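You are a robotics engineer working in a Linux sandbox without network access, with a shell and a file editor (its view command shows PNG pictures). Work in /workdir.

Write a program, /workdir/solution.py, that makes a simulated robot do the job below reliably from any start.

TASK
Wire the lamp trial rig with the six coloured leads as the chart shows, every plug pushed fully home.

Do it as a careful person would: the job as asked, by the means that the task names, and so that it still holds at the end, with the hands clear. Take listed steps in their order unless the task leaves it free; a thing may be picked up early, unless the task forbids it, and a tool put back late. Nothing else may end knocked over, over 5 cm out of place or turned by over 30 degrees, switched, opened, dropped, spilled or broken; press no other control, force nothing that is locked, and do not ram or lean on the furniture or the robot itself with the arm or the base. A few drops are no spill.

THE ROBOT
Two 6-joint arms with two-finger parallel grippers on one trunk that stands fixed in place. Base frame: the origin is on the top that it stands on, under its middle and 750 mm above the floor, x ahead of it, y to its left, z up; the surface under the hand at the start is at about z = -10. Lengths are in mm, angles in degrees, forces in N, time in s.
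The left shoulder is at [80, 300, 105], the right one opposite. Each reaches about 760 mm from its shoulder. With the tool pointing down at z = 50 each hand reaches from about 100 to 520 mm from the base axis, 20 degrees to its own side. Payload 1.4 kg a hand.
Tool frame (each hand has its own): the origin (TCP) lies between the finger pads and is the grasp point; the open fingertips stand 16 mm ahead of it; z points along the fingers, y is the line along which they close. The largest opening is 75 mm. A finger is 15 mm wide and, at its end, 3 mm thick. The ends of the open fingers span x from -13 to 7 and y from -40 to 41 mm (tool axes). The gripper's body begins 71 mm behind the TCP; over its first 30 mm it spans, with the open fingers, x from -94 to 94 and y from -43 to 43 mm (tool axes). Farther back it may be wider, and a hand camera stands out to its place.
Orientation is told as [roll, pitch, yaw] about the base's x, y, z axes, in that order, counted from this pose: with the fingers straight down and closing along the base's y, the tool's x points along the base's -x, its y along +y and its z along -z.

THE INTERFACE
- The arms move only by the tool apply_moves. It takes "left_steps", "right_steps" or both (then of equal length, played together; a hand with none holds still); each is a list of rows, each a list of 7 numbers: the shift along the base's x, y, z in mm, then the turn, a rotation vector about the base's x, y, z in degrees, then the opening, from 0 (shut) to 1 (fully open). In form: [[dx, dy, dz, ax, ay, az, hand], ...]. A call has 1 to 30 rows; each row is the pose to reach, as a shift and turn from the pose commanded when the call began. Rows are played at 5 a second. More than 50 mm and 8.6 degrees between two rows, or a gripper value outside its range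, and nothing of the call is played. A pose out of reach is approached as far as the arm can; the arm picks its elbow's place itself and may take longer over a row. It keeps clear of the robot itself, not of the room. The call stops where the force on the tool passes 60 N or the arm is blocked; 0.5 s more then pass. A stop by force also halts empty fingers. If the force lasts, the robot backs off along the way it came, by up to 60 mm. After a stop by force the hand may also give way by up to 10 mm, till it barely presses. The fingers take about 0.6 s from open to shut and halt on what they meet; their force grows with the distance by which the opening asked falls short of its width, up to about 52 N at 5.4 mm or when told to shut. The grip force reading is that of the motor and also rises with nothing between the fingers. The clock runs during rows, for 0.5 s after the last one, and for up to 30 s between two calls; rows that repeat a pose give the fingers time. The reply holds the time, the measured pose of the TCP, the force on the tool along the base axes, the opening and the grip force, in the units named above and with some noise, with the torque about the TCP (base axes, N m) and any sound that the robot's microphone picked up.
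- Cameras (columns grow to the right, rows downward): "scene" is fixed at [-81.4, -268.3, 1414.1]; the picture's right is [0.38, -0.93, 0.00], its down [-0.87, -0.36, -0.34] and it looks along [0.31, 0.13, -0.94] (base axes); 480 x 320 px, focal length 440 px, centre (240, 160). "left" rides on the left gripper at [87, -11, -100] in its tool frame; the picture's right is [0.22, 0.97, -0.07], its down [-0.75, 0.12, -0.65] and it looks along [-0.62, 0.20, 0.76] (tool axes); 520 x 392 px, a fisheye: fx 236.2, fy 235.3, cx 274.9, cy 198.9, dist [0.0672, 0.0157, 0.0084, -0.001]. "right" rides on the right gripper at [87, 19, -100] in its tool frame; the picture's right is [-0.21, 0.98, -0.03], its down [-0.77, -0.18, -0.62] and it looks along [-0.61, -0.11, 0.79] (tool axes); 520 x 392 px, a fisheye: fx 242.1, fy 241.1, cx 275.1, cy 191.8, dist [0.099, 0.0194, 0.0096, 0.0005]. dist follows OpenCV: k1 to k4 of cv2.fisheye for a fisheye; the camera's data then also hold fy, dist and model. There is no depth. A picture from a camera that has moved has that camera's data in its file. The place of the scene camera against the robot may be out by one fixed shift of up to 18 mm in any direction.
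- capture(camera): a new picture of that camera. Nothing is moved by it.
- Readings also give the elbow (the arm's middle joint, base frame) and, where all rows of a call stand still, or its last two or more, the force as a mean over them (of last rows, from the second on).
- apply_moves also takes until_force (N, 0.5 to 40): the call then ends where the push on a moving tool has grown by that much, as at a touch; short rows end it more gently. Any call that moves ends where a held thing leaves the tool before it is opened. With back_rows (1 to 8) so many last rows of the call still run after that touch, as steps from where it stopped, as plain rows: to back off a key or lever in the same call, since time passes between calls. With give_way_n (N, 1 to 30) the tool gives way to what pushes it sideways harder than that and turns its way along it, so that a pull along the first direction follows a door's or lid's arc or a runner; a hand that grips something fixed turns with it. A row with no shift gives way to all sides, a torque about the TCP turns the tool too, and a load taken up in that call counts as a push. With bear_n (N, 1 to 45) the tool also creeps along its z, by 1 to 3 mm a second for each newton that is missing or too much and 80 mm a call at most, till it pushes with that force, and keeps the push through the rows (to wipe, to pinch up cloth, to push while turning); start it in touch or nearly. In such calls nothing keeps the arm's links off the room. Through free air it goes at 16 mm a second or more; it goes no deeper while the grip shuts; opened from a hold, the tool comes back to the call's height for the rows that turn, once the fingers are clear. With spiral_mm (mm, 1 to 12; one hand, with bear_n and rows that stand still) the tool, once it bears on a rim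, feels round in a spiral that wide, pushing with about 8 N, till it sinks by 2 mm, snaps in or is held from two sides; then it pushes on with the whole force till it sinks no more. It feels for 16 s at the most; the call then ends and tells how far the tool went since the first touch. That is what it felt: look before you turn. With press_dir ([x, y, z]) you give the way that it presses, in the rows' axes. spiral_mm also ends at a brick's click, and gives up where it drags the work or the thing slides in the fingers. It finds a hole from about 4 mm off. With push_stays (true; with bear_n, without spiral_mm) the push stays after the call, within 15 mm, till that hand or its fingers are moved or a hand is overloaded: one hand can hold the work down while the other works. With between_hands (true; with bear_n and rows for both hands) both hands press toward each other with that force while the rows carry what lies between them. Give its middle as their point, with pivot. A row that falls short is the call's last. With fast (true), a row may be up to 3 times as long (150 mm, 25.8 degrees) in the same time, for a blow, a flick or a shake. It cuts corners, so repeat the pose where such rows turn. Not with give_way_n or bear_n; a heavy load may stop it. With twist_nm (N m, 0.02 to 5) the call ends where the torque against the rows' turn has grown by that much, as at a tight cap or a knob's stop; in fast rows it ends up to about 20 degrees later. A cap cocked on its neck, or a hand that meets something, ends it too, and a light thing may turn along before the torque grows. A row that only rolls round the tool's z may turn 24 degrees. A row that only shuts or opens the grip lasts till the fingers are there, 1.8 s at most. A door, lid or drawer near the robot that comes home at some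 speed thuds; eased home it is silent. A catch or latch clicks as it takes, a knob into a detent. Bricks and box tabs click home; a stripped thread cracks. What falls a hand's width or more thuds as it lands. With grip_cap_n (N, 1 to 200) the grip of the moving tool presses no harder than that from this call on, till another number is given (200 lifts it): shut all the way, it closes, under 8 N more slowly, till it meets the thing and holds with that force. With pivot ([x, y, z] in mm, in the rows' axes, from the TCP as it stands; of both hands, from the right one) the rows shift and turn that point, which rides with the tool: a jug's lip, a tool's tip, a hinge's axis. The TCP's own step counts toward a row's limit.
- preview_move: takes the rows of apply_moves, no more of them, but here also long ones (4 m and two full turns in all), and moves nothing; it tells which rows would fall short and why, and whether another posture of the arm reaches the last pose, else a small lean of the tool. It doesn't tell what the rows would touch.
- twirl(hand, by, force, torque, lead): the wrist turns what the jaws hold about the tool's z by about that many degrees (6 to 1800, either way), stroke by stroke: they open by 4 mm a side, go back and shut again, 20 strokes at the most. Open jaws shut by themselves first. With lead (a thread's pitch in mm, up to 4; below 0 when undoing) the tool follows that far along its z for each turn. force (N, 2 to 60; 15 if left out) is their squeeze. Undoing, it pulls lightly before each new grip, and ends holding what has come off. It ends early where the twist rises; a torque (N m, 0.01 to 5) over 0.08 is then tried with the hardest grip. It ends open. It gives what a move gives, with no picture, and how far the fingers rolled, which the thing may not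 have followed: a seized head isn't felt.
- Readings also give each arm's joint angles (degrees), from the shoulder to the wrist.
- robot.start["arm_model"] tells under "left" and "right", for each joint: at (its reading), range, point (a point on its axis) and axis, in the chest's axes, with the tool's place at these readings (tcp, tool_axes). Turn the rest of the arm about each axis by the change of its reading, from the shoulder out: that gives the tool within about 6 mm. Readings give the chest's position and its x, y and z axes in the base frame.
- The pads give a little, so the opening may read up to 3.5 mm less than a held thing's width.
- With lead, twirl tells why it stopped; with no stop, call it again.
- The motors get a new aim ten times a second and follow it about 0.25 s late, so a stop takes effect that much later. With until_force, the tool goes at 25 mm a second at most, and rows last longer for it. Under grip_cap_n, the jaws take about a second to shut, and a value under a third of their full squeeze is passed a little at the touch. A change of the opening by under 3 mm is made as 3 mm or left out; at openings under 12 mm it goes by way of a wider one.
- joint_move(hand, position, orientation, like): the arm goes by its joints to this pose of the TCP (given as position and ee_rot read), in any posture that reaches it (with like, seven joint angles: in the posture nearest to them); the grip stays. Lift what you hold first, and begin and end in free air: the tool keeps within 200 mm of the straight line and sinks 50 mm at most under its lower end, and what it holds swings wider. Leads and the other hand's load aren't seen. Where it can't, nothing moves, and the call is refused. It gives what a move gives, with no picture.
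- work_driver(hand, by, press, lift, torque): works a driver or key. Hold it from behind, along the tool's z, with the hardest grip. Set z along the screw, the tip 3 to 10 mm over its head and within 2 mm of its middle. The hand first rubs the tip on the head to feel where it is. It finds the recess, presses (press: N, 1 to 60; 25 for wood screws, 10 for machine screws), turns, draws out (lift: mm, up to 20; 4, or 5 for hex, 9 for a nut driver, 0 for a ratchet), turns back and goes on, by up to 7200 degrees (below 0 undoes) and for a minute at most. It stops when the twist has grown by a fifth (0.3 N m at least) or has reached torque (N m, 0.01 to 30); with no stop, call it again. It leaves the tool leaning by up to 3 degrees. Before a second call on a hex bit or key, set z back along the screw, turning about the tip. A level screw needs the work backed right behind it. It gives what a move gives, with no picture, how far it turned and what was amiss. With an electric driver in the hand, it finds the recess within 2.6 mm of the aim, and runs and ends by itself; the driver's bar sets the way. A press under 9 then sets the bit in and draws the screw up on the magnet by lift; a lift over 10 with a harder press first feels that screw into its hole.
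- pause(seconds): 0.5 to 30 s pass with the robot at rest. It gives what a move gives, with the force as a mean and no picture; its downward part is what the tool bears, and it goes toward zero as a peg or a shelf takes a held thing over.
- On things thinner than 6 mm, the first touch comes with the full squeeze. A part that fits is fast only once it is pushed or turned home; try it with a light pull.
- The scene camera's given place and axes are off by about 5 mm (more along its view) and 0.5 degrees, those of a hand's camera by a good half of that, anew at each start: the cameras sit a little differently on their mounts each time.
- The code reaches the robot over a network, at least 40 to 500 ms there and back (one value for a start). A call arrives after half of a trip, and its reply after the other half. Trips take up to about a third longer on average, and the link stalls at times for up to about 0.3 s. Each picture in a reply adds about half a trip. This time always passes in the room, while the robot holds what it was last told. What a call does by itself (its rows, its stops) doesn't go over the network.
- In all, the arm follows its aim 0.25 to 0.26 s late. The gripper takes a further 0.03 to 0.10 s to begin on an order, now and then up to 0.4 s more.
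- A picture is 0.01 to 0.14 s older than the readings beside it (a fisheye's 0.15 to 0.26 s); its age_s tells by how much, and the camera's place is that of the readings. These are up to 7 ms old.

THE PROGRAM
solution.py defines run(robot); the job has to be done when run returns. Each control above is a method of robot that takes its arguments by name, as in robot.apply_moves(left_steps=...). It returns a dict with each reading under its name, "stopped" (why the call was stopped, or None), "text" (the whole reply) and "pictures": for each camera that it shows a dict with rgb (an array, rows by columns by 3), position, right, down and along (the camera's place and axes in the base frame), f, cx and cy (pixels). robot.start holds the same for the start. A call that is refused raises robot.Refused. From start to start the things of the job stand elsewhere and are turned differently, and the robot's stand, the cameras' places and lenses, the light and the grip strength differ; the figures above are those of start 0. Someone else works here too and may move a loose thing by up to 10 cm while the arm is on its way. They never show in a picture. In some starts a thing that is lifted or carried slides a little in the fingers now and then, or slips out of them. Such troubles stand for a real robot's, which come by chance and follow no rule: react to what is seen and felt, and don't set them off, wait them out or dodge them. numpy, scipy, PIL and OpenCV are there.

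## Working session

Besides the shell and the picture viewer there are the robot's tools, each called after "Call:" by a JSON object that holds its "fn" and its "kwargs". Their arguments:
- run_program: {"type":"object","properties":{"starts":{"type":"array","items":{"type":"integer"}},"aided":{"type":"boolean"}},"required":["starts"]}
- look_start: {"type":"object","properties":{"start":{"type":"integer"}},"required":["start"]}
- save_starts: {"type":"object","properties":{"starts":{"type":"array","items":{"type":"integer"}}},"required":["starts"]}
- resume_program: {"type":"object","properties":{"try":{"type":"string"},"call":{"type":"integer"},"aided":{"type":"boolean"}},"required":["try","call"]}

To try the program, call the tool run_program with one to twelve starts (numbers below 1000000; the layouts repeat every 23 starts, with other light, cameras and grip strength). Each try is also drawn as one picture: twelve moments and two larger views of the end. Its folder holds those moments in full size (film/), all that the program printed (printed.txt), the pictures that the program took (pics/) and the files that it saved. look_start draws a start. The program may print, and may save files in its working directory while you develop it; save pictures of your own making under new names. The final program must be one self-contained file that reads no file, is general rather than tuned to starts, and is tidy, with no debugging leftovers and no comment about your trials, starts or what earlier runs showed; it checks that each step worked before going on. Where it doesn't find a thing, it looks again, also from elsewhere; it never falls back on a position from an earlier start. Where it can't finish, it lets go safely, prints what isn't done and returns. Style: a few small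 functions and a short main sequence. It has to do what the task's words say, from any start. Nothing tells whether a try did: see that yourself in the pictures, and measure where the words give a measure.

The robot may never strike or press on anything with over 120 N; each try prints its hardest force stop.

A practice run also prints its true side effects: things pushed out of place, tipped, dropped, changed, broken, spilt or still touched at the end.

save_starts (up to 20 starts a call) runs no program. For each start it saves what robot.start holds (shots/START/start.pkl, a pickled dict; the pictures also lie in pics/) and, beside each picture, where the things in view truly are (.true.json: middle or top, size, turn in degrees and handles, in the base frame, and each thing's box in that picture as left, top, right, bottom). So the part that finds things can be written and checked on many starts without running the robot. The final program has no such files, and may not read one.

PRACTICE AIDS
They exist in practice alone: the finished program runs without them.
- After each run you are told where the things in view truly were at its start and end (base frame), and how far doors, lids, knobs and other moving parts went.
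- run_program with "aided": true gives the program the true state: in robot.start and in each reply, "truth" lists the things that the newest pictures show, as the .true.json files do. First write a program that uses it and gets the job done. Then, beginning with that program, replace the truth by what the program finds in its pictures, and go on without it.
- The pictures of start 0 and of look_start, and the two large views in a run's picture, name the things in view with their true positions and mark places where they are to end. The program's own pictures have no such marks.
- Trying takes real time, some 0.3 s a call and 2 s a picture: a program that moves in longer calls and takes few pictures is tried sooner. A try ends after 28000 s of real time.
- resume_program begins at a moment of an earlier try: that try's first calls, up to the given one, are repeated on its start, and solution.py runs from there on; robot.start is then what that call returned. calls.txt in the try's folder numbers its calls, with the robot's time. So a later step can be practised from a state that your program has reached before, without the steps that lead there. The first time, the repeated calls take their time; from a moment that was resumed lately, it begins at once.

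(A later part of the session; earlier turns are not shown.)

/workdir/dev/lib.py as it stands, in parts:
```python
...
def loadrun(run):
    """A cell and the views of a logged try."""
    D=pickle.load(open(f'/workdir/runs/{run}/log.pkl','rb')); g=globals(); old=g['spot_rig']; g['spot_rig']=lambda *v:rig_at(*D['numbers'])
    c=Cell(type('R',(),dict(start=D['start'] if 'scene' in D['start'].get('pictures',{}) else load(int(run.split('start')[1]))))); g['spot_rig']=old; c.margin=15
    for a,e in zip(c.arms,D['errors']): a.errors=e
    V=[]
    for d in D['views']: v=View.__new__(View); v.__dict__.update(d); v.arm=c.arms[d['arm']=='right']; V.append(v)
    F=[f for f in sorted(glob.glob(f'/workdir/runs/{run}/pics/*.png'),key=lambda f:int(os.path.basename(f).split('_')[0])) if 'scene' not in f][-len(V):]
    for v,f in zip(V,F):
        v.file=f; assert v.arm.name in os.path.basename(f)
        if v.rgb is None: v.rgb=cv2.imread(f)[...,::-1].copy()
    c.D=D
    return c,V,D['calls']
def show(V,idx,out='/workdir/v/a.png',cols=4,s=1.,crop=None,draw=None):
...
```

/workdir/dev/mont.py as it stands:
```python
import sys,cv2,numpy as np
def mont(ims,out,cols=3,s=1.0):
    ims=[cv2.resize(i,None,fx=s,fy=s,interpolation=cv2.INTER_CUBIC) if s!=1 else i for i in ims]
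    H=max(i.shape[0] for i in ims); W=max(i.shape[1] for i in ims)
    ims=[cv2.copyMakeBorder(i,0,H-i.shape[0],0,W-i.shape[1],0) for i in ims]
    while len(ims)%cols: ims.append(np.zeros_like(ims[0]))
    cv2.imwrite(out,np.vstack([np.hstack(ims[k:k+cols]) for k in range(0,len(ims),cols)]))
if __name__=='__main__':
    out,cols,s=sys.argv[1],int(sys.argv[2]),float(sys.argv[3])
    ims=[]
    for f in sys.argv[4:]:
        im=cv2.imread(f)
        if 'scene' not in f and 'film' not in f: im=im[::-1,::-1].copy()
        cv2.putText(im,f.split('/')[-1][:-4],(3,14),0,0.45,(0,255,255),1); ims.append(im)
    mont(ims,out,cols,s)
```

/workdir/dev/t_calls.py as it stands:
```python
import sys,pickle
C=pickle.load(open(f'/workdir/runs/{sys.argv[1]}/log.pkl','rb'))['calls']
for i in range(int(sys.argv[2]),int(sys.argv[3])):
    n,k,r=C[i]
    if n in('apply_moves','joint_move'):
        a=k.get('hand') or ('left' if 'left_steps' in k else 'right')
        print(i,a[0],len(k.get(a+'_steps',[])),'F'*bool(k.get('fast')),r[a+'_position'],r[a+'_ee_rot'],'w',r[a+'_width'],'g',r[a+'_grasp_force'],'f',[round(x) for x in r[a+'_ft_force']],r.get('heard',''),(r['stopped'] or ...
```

View /workdir/runs/035_start2319/film.png

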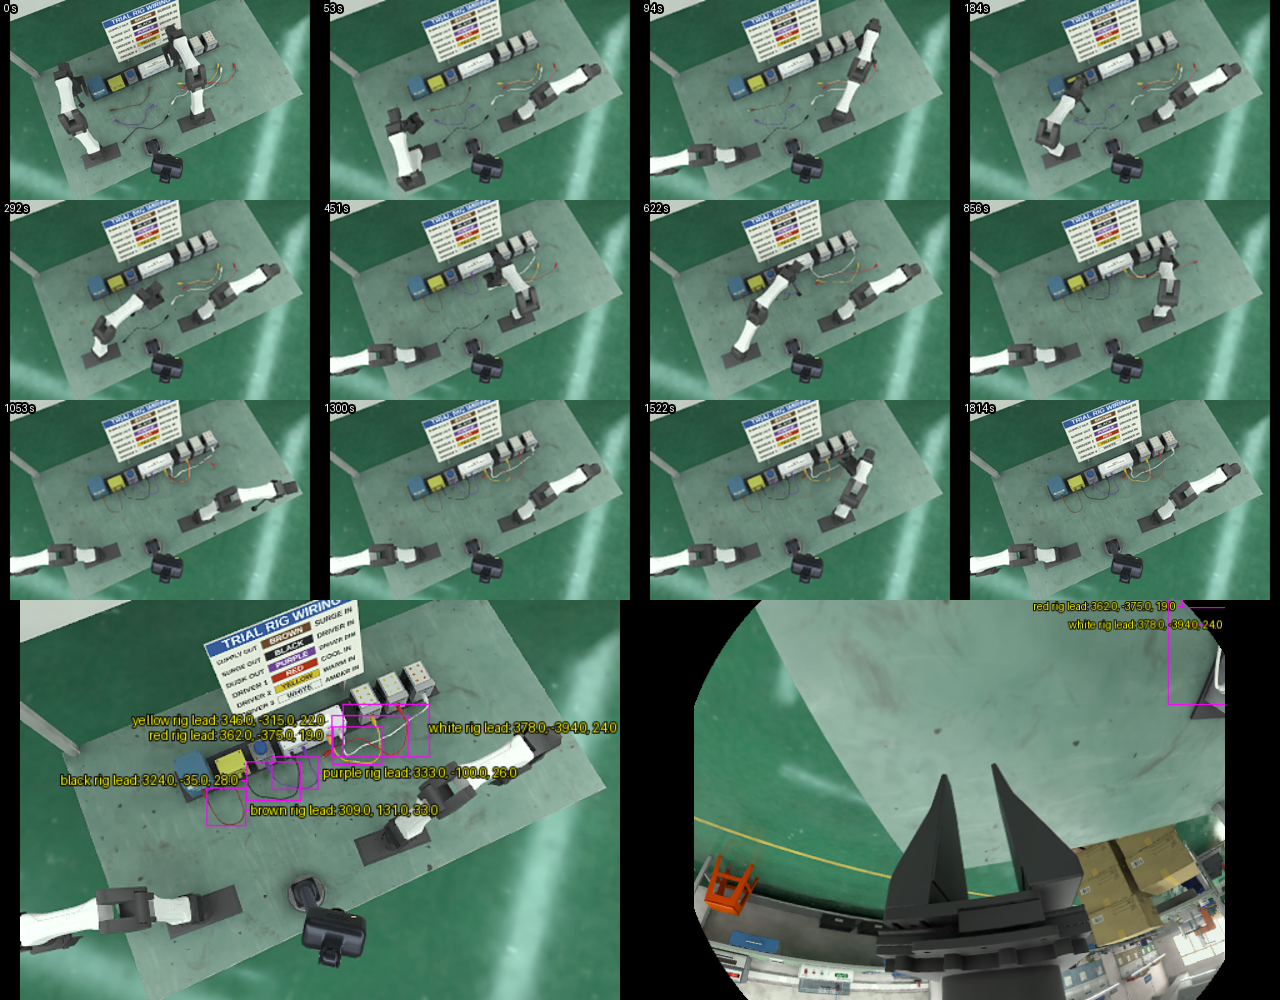

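```bash
cd /workdir && cat src/d_arm.py; awk '$1>=620 && $1<=700' runs/035_start2319/dev.txt | cut -c1-180
```

```text
# ---------------------------------------------------------------- moving an arm

LOWEST, HIGHEST = np.array([[-143, -80, 22, -85, -85, -115], [143, 110, 168, 85, 85, 115]])
STIFFNESS = np.radians([80, 80, 80, 10, 10, 10]) * 1000  # N mm per degree
SWEEP = np.array([6, 6, 5, 4, 3, 1.5])  # how far each joint moves the hand, in mm per degree
HAND_WEIGHT_AT = (-30, 0, -105)
FULL_OPENING = 75
# Spread of: joint zeros, camera mount, foot pose, sag per metre of lever, play.
ERROR_SPREAD = np.array([[2, 2, 2, 2, 2, 2], [3, 3, 3, .3, .3, .3], [3, 3, 3, 1, 1, .1],
                         [.1, 1, 1, 5, 5, 5], [.2, .05, .05, .1, .1, .1]])


class Trouble(Exception):
    """A step did not work out."""


def loads(joints):
    """The lever of the hand's weight on each joint, in metres."""
    return levers(joints, HAND_WEIGHT_AT)[:, 2] / 1000


def friction(joints):
    """How far each joint comes to rest short of its aim."""
    return (.25, .1, .4, .7, .7, .55) + abs(loads(joints)) * (0, 2.4, 1.4, 0, 0, 0)


def rows_needed(path, shift, angle):
    """For each step of a path of joint angles, if the tool goes by this shift or angle in a row."""
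    tools = np.array([links(joints)[-1] for joints in path])
    steps = inv(tools[:-1]) @ tools[1:]
    turns = np.degrees(Rotation.from_matrix(steps[:, :3, :3]).magnitude())
    bends = abs(np.diff(path, axis=0)).max(1)
    return np.max([length(steps[:, :3, 3]) / shift, turns / angle, bends / (1.5 * angle)], 0)


def parking_posture(rig, foot):
    """A posture that is swung as far aside as the rig and its bench allow."""
    for yaw, *bends in [(80, 10, 88, 77)] + [(yaw, -25, 125, 65) for yaw in (60, 40, 20)]:
        sweep = [np.array([share * yaw * np.sign(foot[1]), *bends, 0, 0]) for share in np.linspace(.5, 1, 6)]
        balls = np.vstack([arm_balls(frame(foot), joints) for joints in sweep])
        if min(box_distance(rig.boxes(), balls[:, :3]) - balls[:, 3]) > 45:
            break
    return sweep[-1]


class Arm:
    """Joint angles are those of the motors; poses are where the tool truly is."""

    def __init__(self, robot, name):
        self.robot, self.name, self.reply = robot, name, robot.start
        self.errors = np.zeros_like(ERROR_SPREAD)
        self.mount = inv(self.read_pose()) @ View(robot.start["pictures"][name]).pose
        self.joints = self.aim = joints_for(frame(-FEET[name]) @ self.read_pose())
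        self.play = np.zeros(6)
        self.opening = FULL_OPENING
        self.aim_is_known = False
        self.heard = ""
        self.tip = None  # pose of the held plug's tip in the tool's axes
        self.taken_at = None  # pose of the tool when it took what it holds
        self.parked = self.joints
        self.barred = []  # postures at which the arm was held up

    def call(self, control, **arguments):
        try:
            return getattr(self.robot, control)(**arguments)
        except self.robot.Refused as refusal:
            raise Trouble(f"{control} was refused: {refusal}") from refusal

    def reading(self, key):
        return np.array(self.reply[f"{self.name}_{key}"])

    def read_pose(self):
        return nudge([*self.reading("position"), *self.reading("ee_rot")]) @ turn(1, 180)

    def note(self, read_pose):
        joints = joints_for(frame(-FEET[self.name]) @ read_pose)
        self.play = np.clip(self.play + (joints - self.joints) / .15, -1, 1)
        self.joints = joints

    def foot(self):
        return frame(FEET[self.name]) @ nudge(self.errors[2])

    def bias(self, joints):
        return self.errors[0] + self.errors[3] * loads(joints)

    def pose_at(self, joints, play=0):
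        return self.foot() @ links(joints + self.bias(joints) + self.errors[4] * play)[-1]

    def pose(self):
        return self.pose_at(self.joints, self.play)

    def balls(self, joints):
        balls = arm_balls(self.foot(), joints + self.errors[0])
        if self.tip is None:
            return balls
        return np.vstack([balls, [*(self.pose_at(joints) @ self.tip)[:3, 3], RADIUS]])

    def solve(self, pose, margin=0):
        """The joint angles for a pose, or None if it is out of reach."""
        joints = joints_for(inv(self.foot()) @ pose)
        if joints is None:
            return None
        joints = joints - self.bias(joints)
        return joints if np.all((LOWEST + margin < joints) & (joints < HIGHEST - margin)) else None

    def reach(self, pose):
        joints = self.solve(pose, margin=-4)
        if joints is None:
            raise Trouble(f"the {self.name} arm can't reach")
        return joints

    def place_view(self, view):
        view.tool = self.pose_at(view.joints, view.play)
        view.pose = view.tool @ self.mount @ nudge(self.errors[1])
        return view

    def look(self):
        return self.view(self.call("capture", camera=self.name))

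    def view(self, reply):
        view = View(reply["pictures"][self.name])
        self.note(view.pose @ inv(self.mount))
        view.arm, view.joints, view.play, view.opening = self, self.joints, self.play, self.reading("width")
        return self.place_view(view)

    def rows(self, aims):
        start, tools = links(self.aim)[-1], np.array([links(aim)[-1] for aim in aims])
        turns = Rotation.from_matrix(tools[:, :3, :3] @ start[:3, :3].T).as_rotvec(degrees=True)
        for before, after in zip(turns, turns[1:]):
            if length(after - before) > 180:  # past half a turn
                after -= 360 * unit(after)
        openings = np.full(len(aims), self.opening / FULL_OPENING)
        return {f"{self.name}_steps": np.c_[tools[:, :3, 3] - start[:3, 3], turns, openings].tolist()}

    def refused_rows(self, aims):
        """The rows for these aims that the robot, which keeps clear of itself, would not play; and why."""
        text = self.call("preview_move", **self.rows(aims))["text"]
        return [int(row) for row in re.findall(r"\d+", text.split("(")[0])], text

    def may_follow(self, path):
        aims, parts = self.aims_for(path), len(path) // 30 + 1
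        return not any(self.refused_rows(aims[part::parts])[0] for part in range(parts))

    def play_aims(self, aims, pace=1):
        """Gives the motors these joint angles as their aims, one for each row; long steps take more rows."""
        corners = np.array([self.aim, *np.clip(aims, LOWEST - 2.5, HIGHEST + 2.5)])
        aims = np.vstack([np.linspace(start, end, int(rows / pace) + 2)[1:] for start, end, rows
                          in zip(corners, corners[1:], rows_needed(corners, 45, 8))])
        for part in np.split(aims, range(30, len(aims), 30)):
            self.reply = self.call("apply_moves", **self.rows(part), fast=pace > 1)
            self.note(self.read_pose())
            self.aim = part[-1]
            self.heard += str(self.reply.get("heard", ""))
            if self.reply["stopped"] or "out of reach" in self.reply["text"]:
                self.aim, self.aim_is_known = self.joints, False
                if "row 1: joint" in self.reply["text"]:  # pushed past its end, from where no row is played
                    self.renew_aim()
                raise Trouble(f"the {self.name} arm stopped: {self.reply['stopped'] or 'out of reach'}")

    def aims_for(self, path):
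        """For a list of joint angles, aims that lie beyond each by what the friction takes."""
        aims, last, ways = [], self.joints, np.clip((self.aim - self.joints) / friction(self.joints), -1, 1)
        for joints in path:
            moving = abs(joints - last) > .1
            ways, last = np.where(moving, np.sign(joints - last), ways), np.where(moving, joints, last)
            aims.append(np.clip(joints + ways * (friction(joints) - self.errors[4]), LOWEST - 2.5, HIGHEST + 2.5))
        return aims

    def follow(self, path, rest=3):
        aims = self.aims_for(path)
        self.play_aims(aims + aims[-1:] * rest)

    def go_warily(self, path, rest):
        """Follows a path; where something holds the arm up, it backs off and bars that place."""
        way_back = np.array([*path[::-1], self.joints])
        try:
            self.follow(path, rest)
        except Trouble:
            if re.search("blocked|force", self.reply["stopped"] or ""):
                here = length(way_back - self.joints).argmin()
                self.barred.append((way_back[max(here - 1, 0)] + self.joints) / 2)
                self.follow(way_back[min(here + 1, len(path)):][:2])
            raise

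    def arc(self, goal, bulge, step):
        """A path to these joint angles whose middle lies by bulge beside the straight way, or None."""
        between = (self.joints + goal) / 2
        ends = self.pose()[:3, 3], self.pose_at(goal)[:3, 3]
        via = sum(ends) / 2 + bulge
        middle = self.solve(frame(via, self.pose_at(between)[:3, :3]), margin=-3)
        if middle is None:
            return None
        shares = np.linspace(0, 1, 21)[:, None]
        path = self.joints + shares * (goal - self.joints) + 4 * shares * (1 - shares) * (middle - between)
        path = np.clip(path, LOWEST - 2.5, HIGHEST + 2.5)
        rows = np.r_[0, np.cumsum(rows_needed(path, step, 6))]
        return interp1d(rows, path, axis=0)(np.linspace(0, rows[-1], int(rows[-1]) + 2)[1:])

    def slide(self, pose, step=15, rest=3):
        """A short straight move."""
        goal = self.reach(pose)
        path = self.arc(goal, 0, step)
        self.follow(np.linspace(self.joints, goal, 12) if path is None else path, rest)

    def run_up(self, pose, way):
        """Backs off, then comes along this way to a pose with every joint on the move, so that none sticks."""
        goal = self.reach(pose)
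        stroke = goal - self.reach(frame(-way) @ pose)
        stroke = np.sign(stroke) * np.maximum(abs(stroke), .8)
        back = np.clip(1 + (self.pose() - pose)[:3, 3] @ way / (way @ way), 0, .7)
        self.follow([self.joints - back * stroke] * 2 + [goal - stroke, *np.linspace(goal - stroke, goal, 7)], rest=2)

    def push(self, rest, force):
        """Pushes for a moment with the held plug's tip, then aims at rest again."""
        self.play_aims([rest + levers(self.joints, self.tip[:3, 3]) @ force / STIFFNESS] * 3 + [rest] * 3, pace=2)

    def grip(self, opening):
        self.opening = opening
        self.play_aims([self.aim] * 3)

    def renew_aim(self):
        """Rows count from the last aim; a move by joints to about where the arm stands makes that known."""
        joints = np.clip(self.joints, LOWEST, HIGHEST)
        tool = frame(FEET[self.name]) @ links(joints)[-1] @ turn(1, 180)
        angles = Rotation.from_matrix(tool[:3, :3]).as_euler("xyz", degrees=True)
        self.reply = self.call("joint_move", hand=self.name, position=tool[:3, 3].tolist(), orientation=angles.tolist())
        self.aim, self.aim_is_known = joints, True
        self.note(self.read_pose())


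 620  902 v19 TROUBLE the red plug is not where it was seen
 620  902 v19 let_go  None
 620  902 v19 let_go  None
 620  902 v19 == step [red 1]
 624  905 v20 look_at [[ 355.3 -538.7    6.8]] 
 628  908 v21 look_at [[ 374.6 -273.     6.8]] 
 632  912 v22 look_at [[ 320.8 -344.2    6.8]] 
 636  916 v23 look_at [[ 254.6 -432.     6.8]] 
 639    0 v23 plan plug_in red(375,-272,7|53) 0.81 right(t36,l0) DRIVER 1
 642  925 v24 hover  red(375,-273,7|52) 0.71
 646  932 v24 take 12.3 [-21.    0.   26.5]
 650  935 v26     F 0 tip [-32.2 -55.4  10.2]
 651  939 v26     F 1.5 tip [-27.1 -50.9 -10.1]
 651  939 v26 TROUBLE the plug doesn't follow the hand
 651  939 v26 let_go  None
 656  946 v26 lay  None
 656  946 v26 let_go  None
 656  946 v26 == step [red 2]
 660  949 v27 look_at [[ 352.  -539.7    6.8]] 
 664  955 v28 look_at [[ 289.2 -299.9    6.8]] 
 668  961 v29 look_at [[ 192.1 -351.5    6.8]] 
 672  967 v30 look_at [[ 436.2 -499.1    6.8]] 
 676  970 v31 look_at [[ 536.7 -454.4    6.8]] 
 680    0 v31 plan plug_in red(369,-258,7|28) 0.86 right(t40,l0) DRIVER 1
 683  976 v32 hover  red(368,-257,7|27) 0.94
 687  983 v32 take 12.0 [-18.6   0.   27.1]
 691  985 v34     F 0 tip [-34.5 -57.6  16.8]
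 692  989 v34     F 1.5 tip [-26.4 -52.8 -11.1]
 692  989 v34 TROUBLE the plug doesn't follow the hand
 692  989 v34 let_go  None
 697  995 v34 lay  None
 697  995 v34 let_go  None
 697  995 v34 == step [red 3]
```

```bash
cd /workdir && cat > /tmp/a.py <<'E'
exec(open('dev/lib.py').read())
c,V,C=loadrun('035_start2319')
show(V,[21,24,25,26,32,33,34,66,67,68],cols=4,s=.8)
E
python3 /tmp/a.py; python3 dev/t_calls.py 035_start2319 640 652 | cut -c1-220
```

```text
640 r 28  [368.4, -282.9, 72.5] [-1.3, -34.5, 54.4] w 27.4 g 0.1 f [0, 0, 0]  
642 r 4  [364.5, -282.3, 21.9] [-0.5, -34.3, 53.4] w 27.4 g 0.1 f [0, 0, 1]  
643 r 5  [365.0, -283.2, 13.3] [0.0, -34.9, 52.4] w 26.9 g 0.2 f [-4, -2, 9]  
644 r 3  [368.6, -284.4, 13.0] [-0.9, -35.2, 52.8] w 12.3 g 50.8 f [-3, -2, 9]  
645 r 5  [365.0, -284.2, 63.5] [-0.5, -33.7, 52.9] w 12.3 g 51.0 f [1, 1, -4]  
648 r 9  [365.6, -242.7, 63.7] [-14.6, -31.8, 9.4] w 12.0 g 50.8 f [5, -11, -5]  
650 r 14  [370.1, -237.1, 43.2] [-14.1, -32.1, 7.9] w 12.0 g 50.7 f [-4, -10, 2]  Traceback (most recent call last):
  File "/tmp/a.py", line 2, in <module>
    c,V,C=loadrun('035_start2319')
          ~~~~~~~^^^^^^^^^^^^^^^^^
  File "<string>", line 14, in loadrun
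  File "/workdir/dev/cam.py", line 10, in load
    def load(i): return pickle.load(open(f'/workdir/shots/{i}/start.pkl','rb'))
                                    ~~~~^^^^^^^^^^^^^^^^^^^^^^^^^^^^^^^^^^^^^^
FileNotFoundError: [Errno 2] No such file or directory: '/workdir/shots/2319/start.pkl'
```

View /workdir/v/a.png

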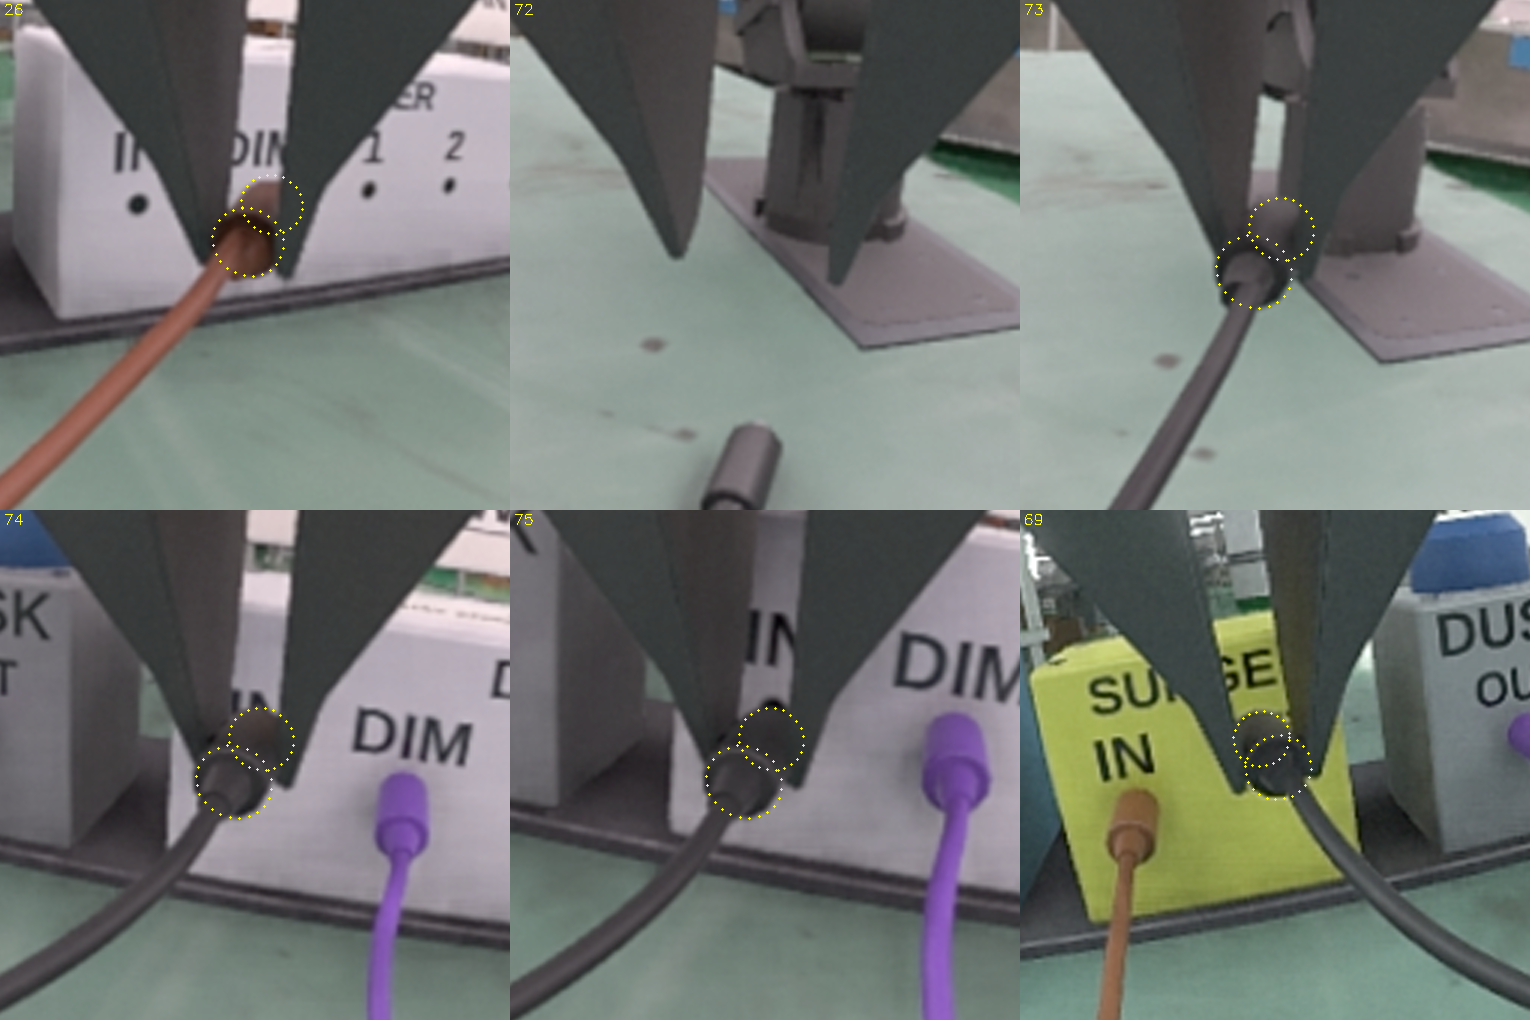

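```bash
cd /workdir && sed -i "s/else load(int(run.split('start')\[1\]))/else load(0)/" dev/lib.py && python3 /tmp/a.py
```

```text
(no output)
```

View /workdir/v/a.png

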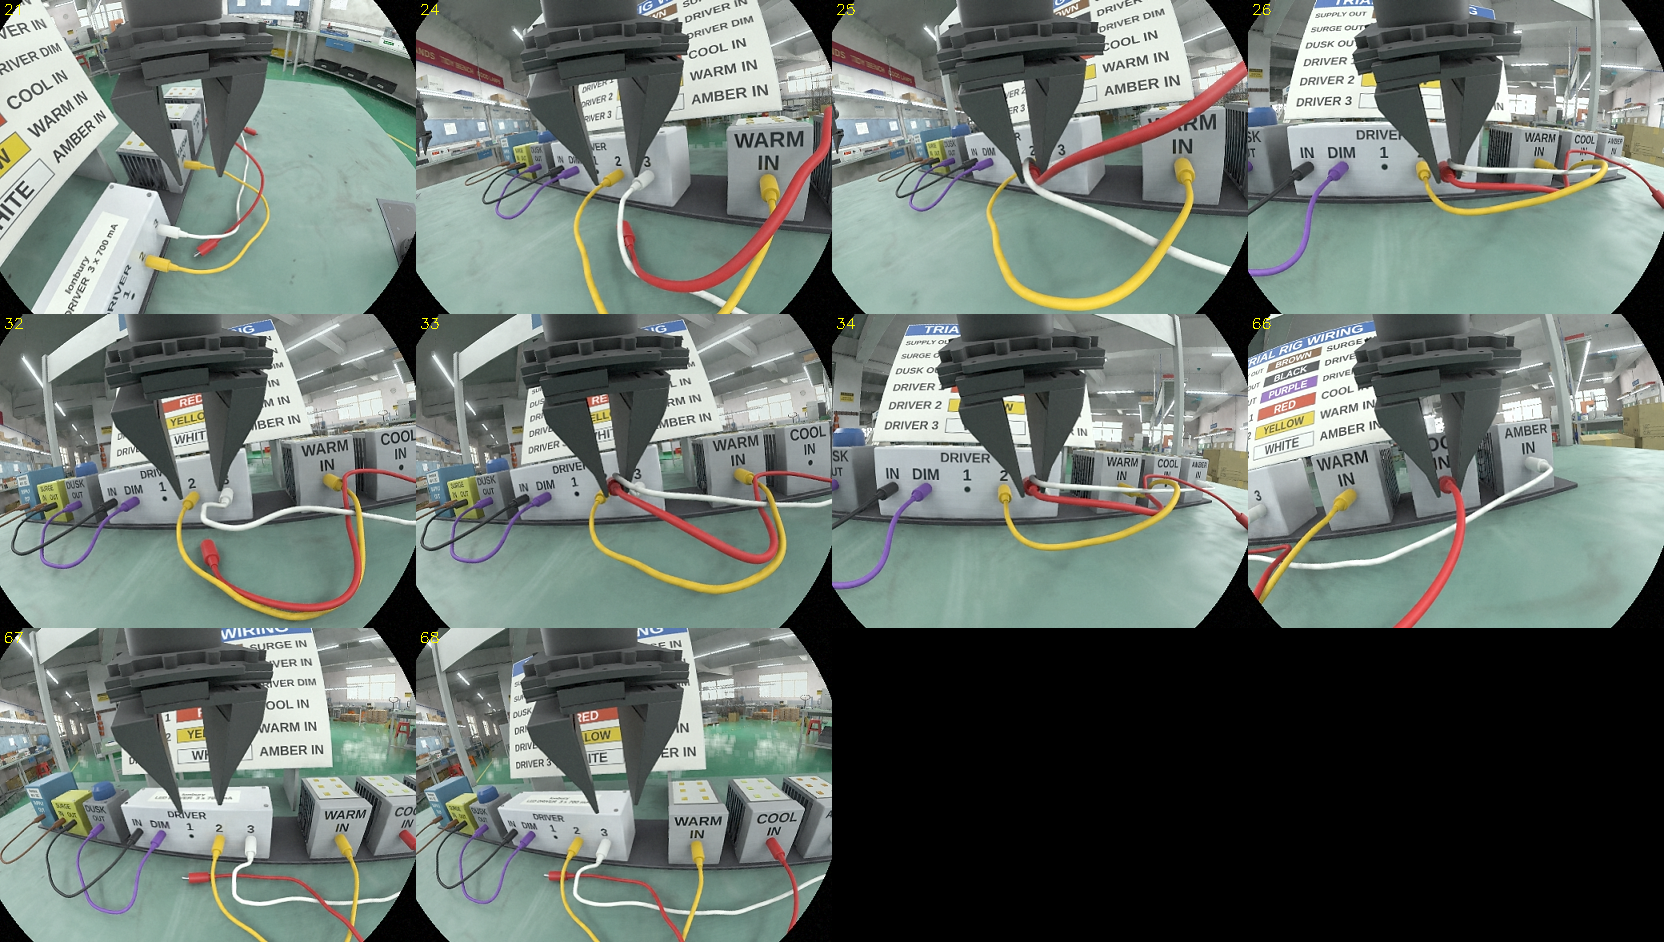

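```bash
cd /workdir && cat src/c_plugs.py; cat dev/t_snap.py dev/ed.py; python3 dev/sm.py 034_start2319 | cut -c1-170 | head -16
```

```text
# ---------------------------------------------------------------- seeing plugs

# A plug's axes: toward its pin, to the left, up; from the middle of its body.
RADIUS, HALF_BODY, PIN = 6.5, 12.2, 9
TIP = frame((HALF_BODY + PIN) * X)
Plug = namedtuple("Plug", "colour pose score")
LEAD_TINTS = {"brown": (-.22, .92, -1.1), "black": (-.33, .11, -.35), "purple": (-.08, -.8, -1.1),  # against the bench
              "red": (-.28, 1.25, -2.3), "yellow": (0, 2.35, -.84), "white": (.33, .22, -.44)}
LIKELY, SURE = .58, .78  # scores of a plug
MAP_STEP = 2
BENCH_MAP = grid(np.arange(-200., 720, MAP_STEP), np.arange(-850., 850, MAP_STEP), [0])[:, :, 0]


def apart(plug, other):
    return length((plug.pose - other.pose)[:3, 3])


def on_map(image, points):
    cells = ((points - BENCH_MAP[0, 0])[..., :2] / MAP_STEP).round().astype(int)
    cells = np.clip(cells, 0, np.subtract(image.shape, 1))
    return image[cells[..., 0], cells[..., 1]]


def outline(grow):
    """Points round a plug's body as it is seen: along it, beside it, toward the end's visible rim."""
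    radius, half = RADIUS + grow, HALF_BODY + grow
    arc = np.radians([20, 45, 70, 90, 110, 135, 160])
    front = np.c_[np.full(7, half), radius * np.cos(arc), radius * np.sin(arc)]
    sides = grid(np.linspace(-10, 10, 4), [-radius, radius], [0]).reshape(-1, 3)
    return np.vstack([front, -front[[0, 1, 5, 6]], sides])


def sample_plugs(view, image, centres, axes, points):
    """The image's values at such points, for many guesses of a plug."""
    sight = centres - view.pose[:3, 3]
    beside = unit(np.cross(axes, sight))
    rim = np.cross(axes, beside) * np.sign((axes * sight).sum(-1, keepdims=True))
    return view.sample(image, centres[:, None] + points @ np.stack([axes, beside, rim], 1))


def fit_lying_plug(view, image, colour, ground, guess, spin=180):
    """The pose, near the guess and turned by spin at most, at which a plug of this colour best explains the image."""
    from_ground = np.minimum(length(image - ground), max(length(colour - ground), 1.3))
    likeness = 1 / (1 + ((length(image - colour) + .02) / (from_ground + .02)) ** 4)
    parts = [(np.outer([-18, -22, -26, -30, -34], X), .3), (np.outer([20, 25, 29, 33], X), -.3),
             (outline(-4), .4), (outline(-1.2), .6), (outline(1.2), -.6), (outline(3.5), -.4)]
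    points = np.vstack([part for part, _ in parts])
    weights = np.concatenate([np.full(len(part), weight / len(part) / 1.3) for part, weight in parts])
    best = np.array([[*guess[:3, 3], heading(guess[:, 0])]])
    for shifts, turns, kept in ((np.arange(-14, 15, 2), np.arange(-spin, spin, 15), 16),
                                (np.arange(-2, 2.1, 1), np.arange(-8, 9, 4), 3),
                                (np.arange(-.6, .7, .3), np.arange(-2, 3), 1)):
        guesses = (best[:, None] + grid(shifts, shifts, [0], turns).reshape(-1, 4)).reshape(-1, 4)
        values = sample_plugs(view, likeness, guesses[:, :3], level(guesses[:, 3]), points)
        scores = values @ weights - .18 * values[:, -8:].reshape(-1, 4, 2).mean(1).max(1)  # neither side goes on
        best = guesses[np.argsort(-scores)[:kept]]
    return frame(best[0, :3]) @ turn(2, best[0, 3]), scores.max()


def sample_outline(view, image, pose, grow):
    return sample_plugs(view, image, pose[None, :3, 3], pose[None, :3, 0], outline(grow))[0]


def plug_and_ground(view, image, pose):
    """The tints within a plug's outline and just outside it."""
    return [np.median(sample_outline(view, image, pose, grow), 0) for grow in (-4, 2.5)]


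def colour_name(contrast):
    miss, name = min((length(contrast - strength * np.array(tint)), name) for name, tint in LEAD_TINTS.items()
                     for strength in np.arange(.8 if name == "red" else .65, 1.3, .05))  # a faint red is brown
    return name if miss < .5 * length(contrast) > .13 else None


def see_held(views, tip):
    """The pose of the held plug's tip in the tool's axes, by the edges of its body's two ends."""
    images = [cv2.GaussianBlur(tints(view.rgb) * np.float32([2, .5, .5]), (0, 0), .6) for view in views]
    body, radius = tip @ inv(TIP), views[-1].opening / 2 + .3
    ups = np.arange(-10, 10.1, .25)
    shifts = grid([0], np.arange(-1.5, 1.6, .25), ups)[0]

    def edge(end, angles):
        inner, outer = (shifts.reshape(-1, 1, 3) + end * X + level(angles)[:, ::-1] * (radius + by) for by in (-.5, .5))
        steps = [view.sample(image, apply(view.tool @ body, inner)) - view.sample(image, apply(view.tool @ body, outer))
                 for view, image in zip(views, images)]
        return (length(steps) / (length(steps) + .15)).mean((0, 2)).reshape(shifts.shape[:2])

    eye = (inv(views[-1].tool @ body) @ views[-1].pose)[0, 3]
    rear, front = (edge(end, range(0, 360, 12) if end * eye > 0 else range(-50, 51, 10))
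                   for end in (-HALF_BODY, HALF_BODY))
    scores = rear[:, :, None] + .5 * front[:, None] - .001 * ups[:, None] ** 2 - .015 * abs(ups[:, None] - ups)
    side, low, high = np.unravel_index(scores.argmax(), scores.shape)
    pitch = heading((2 * HALF_BODY, ups[low] - ups[high]))
    return body @ frame((shifts[side, low] + shifts[side, high]) / 2) @ turn(1, pitch) @ TIP


def gripper_mask(view):
    """255 where the picture shows the room, 0 where it shows the camera's own gripper or nothing."""
    mask = np.where(cv2.blur(view.rgb, (9, 9)).max(-1) > 8, 255, 0).astype(np.uint8)
    half = view.opening / 2
    finger = np.array([(7, half, 16), (7, half + 4, 16), (7, half + 14, -20), (7, half + 27, -50),
                       (7, half + 27, -70), (7, half, -70), (-58, half, -42)])
    body = (level(range(0, 360, 15)) * 55 + [[[-44, 0, -62]], [[-44, 0, -150]]]).reshape(-1, 3)
    for part in (finger, finger * (1, -1, 1), body):
        cv2.fillConvexPoly(mask, cv2.convexHull(view.pixels(apply(view.tool, part)).astype(np.int32)), 0)
    return mask


def ball_mask(view, balls):
    """0 where these balls are in the picture, else 255."""
    mask = np.full(view.rgb.shape[:2], 255, np.uint8)
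    radii = (balls[:, 3] + 10) * view.focal[0] / length(balls[:, :3] - view.pose[:3, 3])
    for (x, y), radius in zip(view.pixels(balls[:, :3]), radii):
        cv2.circle(mask, (round(x), round(y)), round(radius), 0, -1)
    return mask


def in_sight(view, plane, boxes):
    """Which points of the bench's map the picture shows, near enough and with nothing before them."""
    eye, height = view.pose[:3, 3], plane[0, 0, 2]
    seen = view.sample(gripper_mask(view), plane)
    for into, half, rounding in boxes:
        corners = apply(inv(into), grid(*np.outer(half + rounding, (-1, 1))).reshape(-1, 3))
        corners[:, 2] = np.maximum(corners[:, 2], height)
        stretch = (eye[2] - height) / np.maximum(eye[2] - corners[:, 2:], 10)
        shadow = ((eye + (corners - eye) * stretch) - plane[0, 0])[:, 1::-1] / MAP_STEP
        cv2.fillConvexPoly(seen, cv2.convexHull(shadow.astype(np.int32)), 0)
    return (seen > 250) & (length(plane - eye) < min(2.6 * (eye[2] - height), 380))


def strength_of(colour, contrast):
    """How strongly a lead's colour shows at each point of a map of contrasts."""
    return np.maximum(3 * contrast @ unit(np.array(LEAD_TINTS[colour])) - 2 * length(contrast), 0)


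def blobs(contrast):
    """Cells of the map at which something thick has the colour of a lead."""
    cells = []
    for colour in LEAD_TINTS:
        thick = cv2.GaussianBlur(cv2.erode(strength_of(colour, contrast), None), (0, 0), 2.5)
        cells += [cell for cell in np.argwhere((thick == cv2.dilate(thick, np.ones((9, 9)))) & (thick > .1))
                  if all(length(cell - other) > 3 for other in cells)]
    return cells


def find_lead(contrast, colour):
    """Poses, at the map's height, along the stretches of a lead that lie free."""
    strengths = {name: cv2.GaussianBlur(strength_of(name, contrast), (0, 0), .8) for name in LEAD_TINTS}
    image, anything = strengths[colour] / length(LEAD_TINTS[colour]), np.max([*strengths.values()], 0) > .3
    spots, headings = BENCH_MAP[image > .25][::3], range(0, 180, 15)
    patch = grid(range(-16, 17, 4), [0, -8, 8, -11, 11, -14, 14], [0])[:, :, 0]
    strips = spots[:, None, None, None] + [apply(turn(2, angle), patch) for angle in headings]
    values, alone = on_map(image, strips), on_map(anything, strips[..., 1:, :]).sum((-1, -2)) < 3
    scores = (values[..., 0] - values[..., 1:3].max(-1)).min(-1) * alone
    poses = [frame(spots[i]) @ turn(2, headings[j]) for i, j in enumerate(scores.argmax(1)) if scores[i, j] > .2
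             and max(strengths, key=lambda name: on_map(strengths[name], strips[i, j, :, 0]).sum()) == colour]
    if len(poses) < 4:
        return []
    groups = fclusterdata([pose[:3, 3] for pose in poses], 60, "distance")
    return np.array(poses)[groups == np.bincount(groups).argmax()]


def find_plugs(view, plane, seen):
    """The plugs that lie on the bench, and a map of contrasts to the bare bench."""
    image, flat = tints(view.rgb), cv2.medianBlur(view.sample(view.rgb, plane), 3)
    around = cv2.blur(flat * (1. * seen[..., None]), (45, 45)) / (cv2.blur(1. * seen, (45, 45))[..., None] + 1e-6)
    flat[~seen] = around[~seen]
    bench = tints(cv2.medianBlur(flat, 41))
    contrast = (tints(flat) - bench) * seen[..., None]
    plugs = []
    for i, j in blobs(contrast):
        colour = tints(np.median(flat[max(i - 2, 0):i + 3, max(j - 2, 0):j + 3], (0, 1)))
        pose, _ = fit_lying_plug(view, image, colour, bench[i, j], frame(plane[i, j]))
        colour, shadow = plug_and_ground(view, image, pose)
        name = colour_name(colour - bench[i, j])
        if name and np.mean(sample_outline(view, gripper_mask(view), pose, 2.5) > 0) > .85:
            plugs.append(Plug(name, *fit_lying_plug(view, image, colour, shadow, pose)))
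    return [plug for plug in plugs if plug.score > LIKELY and on_map(seen, plug.pose[:3, 3])], contrast


import sys,re,glob
P=[7,17,25,32,38,43,47]+[99]*50
for f in sorted(glob.glob('runs/*/dev.txt')):
    run=f.split('/')[1]
    if run<sys.argv[1]: continue
    o=[]; n=0
    for l in open(f):
        m=re.search(r'plan plug_in \S+ \S+ (\w)\w+\((\S+) (.*)',l)
        if m: who=m[1]+m[3][:3]+m[3][-1]+('F' if m[2].endswith('F') else ''); tries=[]
        if ' F p ' in l: n+=1
        if 'push_in' in l:
            if 'True' in l: o.append((P[n-1],who+''.join('/%d'%t for t in tries if t>=43)))
            else: tries.append(P[n-2])
            n=0
    o.sort(); med=o[len(o)//2][0] if o else 0
    print(run[:3],run[9:],' '.join('%d%s'%(p,w if p>med or '/' in w else '') for p,w in o))
import re,glob
def sub(f,a,b,all=False):
    f=glob.glob(f'/workdir/src/{f}_*.py')[0] if '/' not in f else f
    s=open(f).read(); assert a in s,(f,a); assert all or s.count(a)==1,(f,a,'many'); open(f,'w').write(s.replace(a,b))
def redef(f,name,text):
    """Replaces a function or method."""
    f=glob.glob(f'/workdir/src/{f}_*.py')[0]; L=open(f).read().split('\n')
    i=[k for k,l in enumerate(L) if re.match(r'\s*def %s\('%name,l)]; assert len(i)==1,(name,i); i=i[0]; ind=len(L[i])-len(L[i].lstrip()); j=i+1
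    while j<len(L) and (not L[j].strip() or len(L[j])-len(L[j].lstrip())>ind): j+=1
    while not L[j-1].strip(): j-=1
    new=text.strip('\n').split('\n') if text.strip() else []
    if not new:
        while j<len(L)-1 and not L[j].strip(): j+=1
    open(f,'w').write('\n'.join(L[:i]+new+L[j:]))
 plain [0.1 0.2 0.7] [1 0 2] plain [1.1 1.4 1.5] [ 2 12 13] read_chart {'brown': ['SUPPLY OUT', 'SURGE IN'], 'black': ['SURGE OUT', 'DRIVER IN'], 'purple': ['DUSK OUT', '
87 v24 bro (341,-102|-35) 1.00 l(t36) SURGE IN h25:.96 w12.0tttpppp IN
114 v28 bro. (288,173|24) 0.98 l(t40) SUPPLY OUT h30:.93 w12.0ttpppp IN
141 v33 pur (221,155|45) 1.00 r(t36) DUSK OUT h34:.95 w12.0ttttttppp IN
173 v37 pur. move(233,-95|-89) 0.99 l(t20) (314,-86|-29) h39:.00 w12.0 lay
209 v39 pur. (314,-88|-31) 0.98 r(t36) DRIVER DIM h41:.95 w12.0ttttppp IN
240 v44 whi.x4 (305,-567|-24) 0.98 r(t36) AMBER IN h49:.94 w12.0tttpppp IN
282 v52 whi. move(219,-253|122) 0.96 r(t0) (299,-216|71) h54:.98 w12.3 lay
321 v54 whi. (297,-224|90) 0.96 r(t36) DRIVER 3 h56:.93 w12.0t held(0.2,-1.6,-4)tttpppp|tt held(0.2,-1.6,-4)tpppp|t held(0.2,-1.6,-4)tpppp IN
365 v61 bla.x5 (84,152|121) 0.84 r(t36) SURGE OUT h67:.90 w12.0ttppp IN
417 v70 bla. (160,-132|-123) 0.84 l(t36) DRIVER IN h72:.89 w12.0tt held(1.0,1.1,4)tpppppppp|tttpppppppp|ttttpppp|ttttpppp|tttt !plug sticks part way in
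500 v75 bla.x18 drag(250,14|165) l(t-20)F (324,-10|165) !lead was not gripped
595 v90 bla.x7~.x12 drag(368,-170|0) l(t35)F (298,-136|0) !lead was not gripped
684 v106 bla.x19 drag(214,-464|120) r(t20)F (195,-393|120) !lead was not gripped
794 v125 bla.x16~~ drag(292,-26|75) l(t-0)F (328,36|75) lay
902 v139 bla~.x18 drag(112,-56|60) l(t-0)F (171,6|60) !lead was not gripped
```

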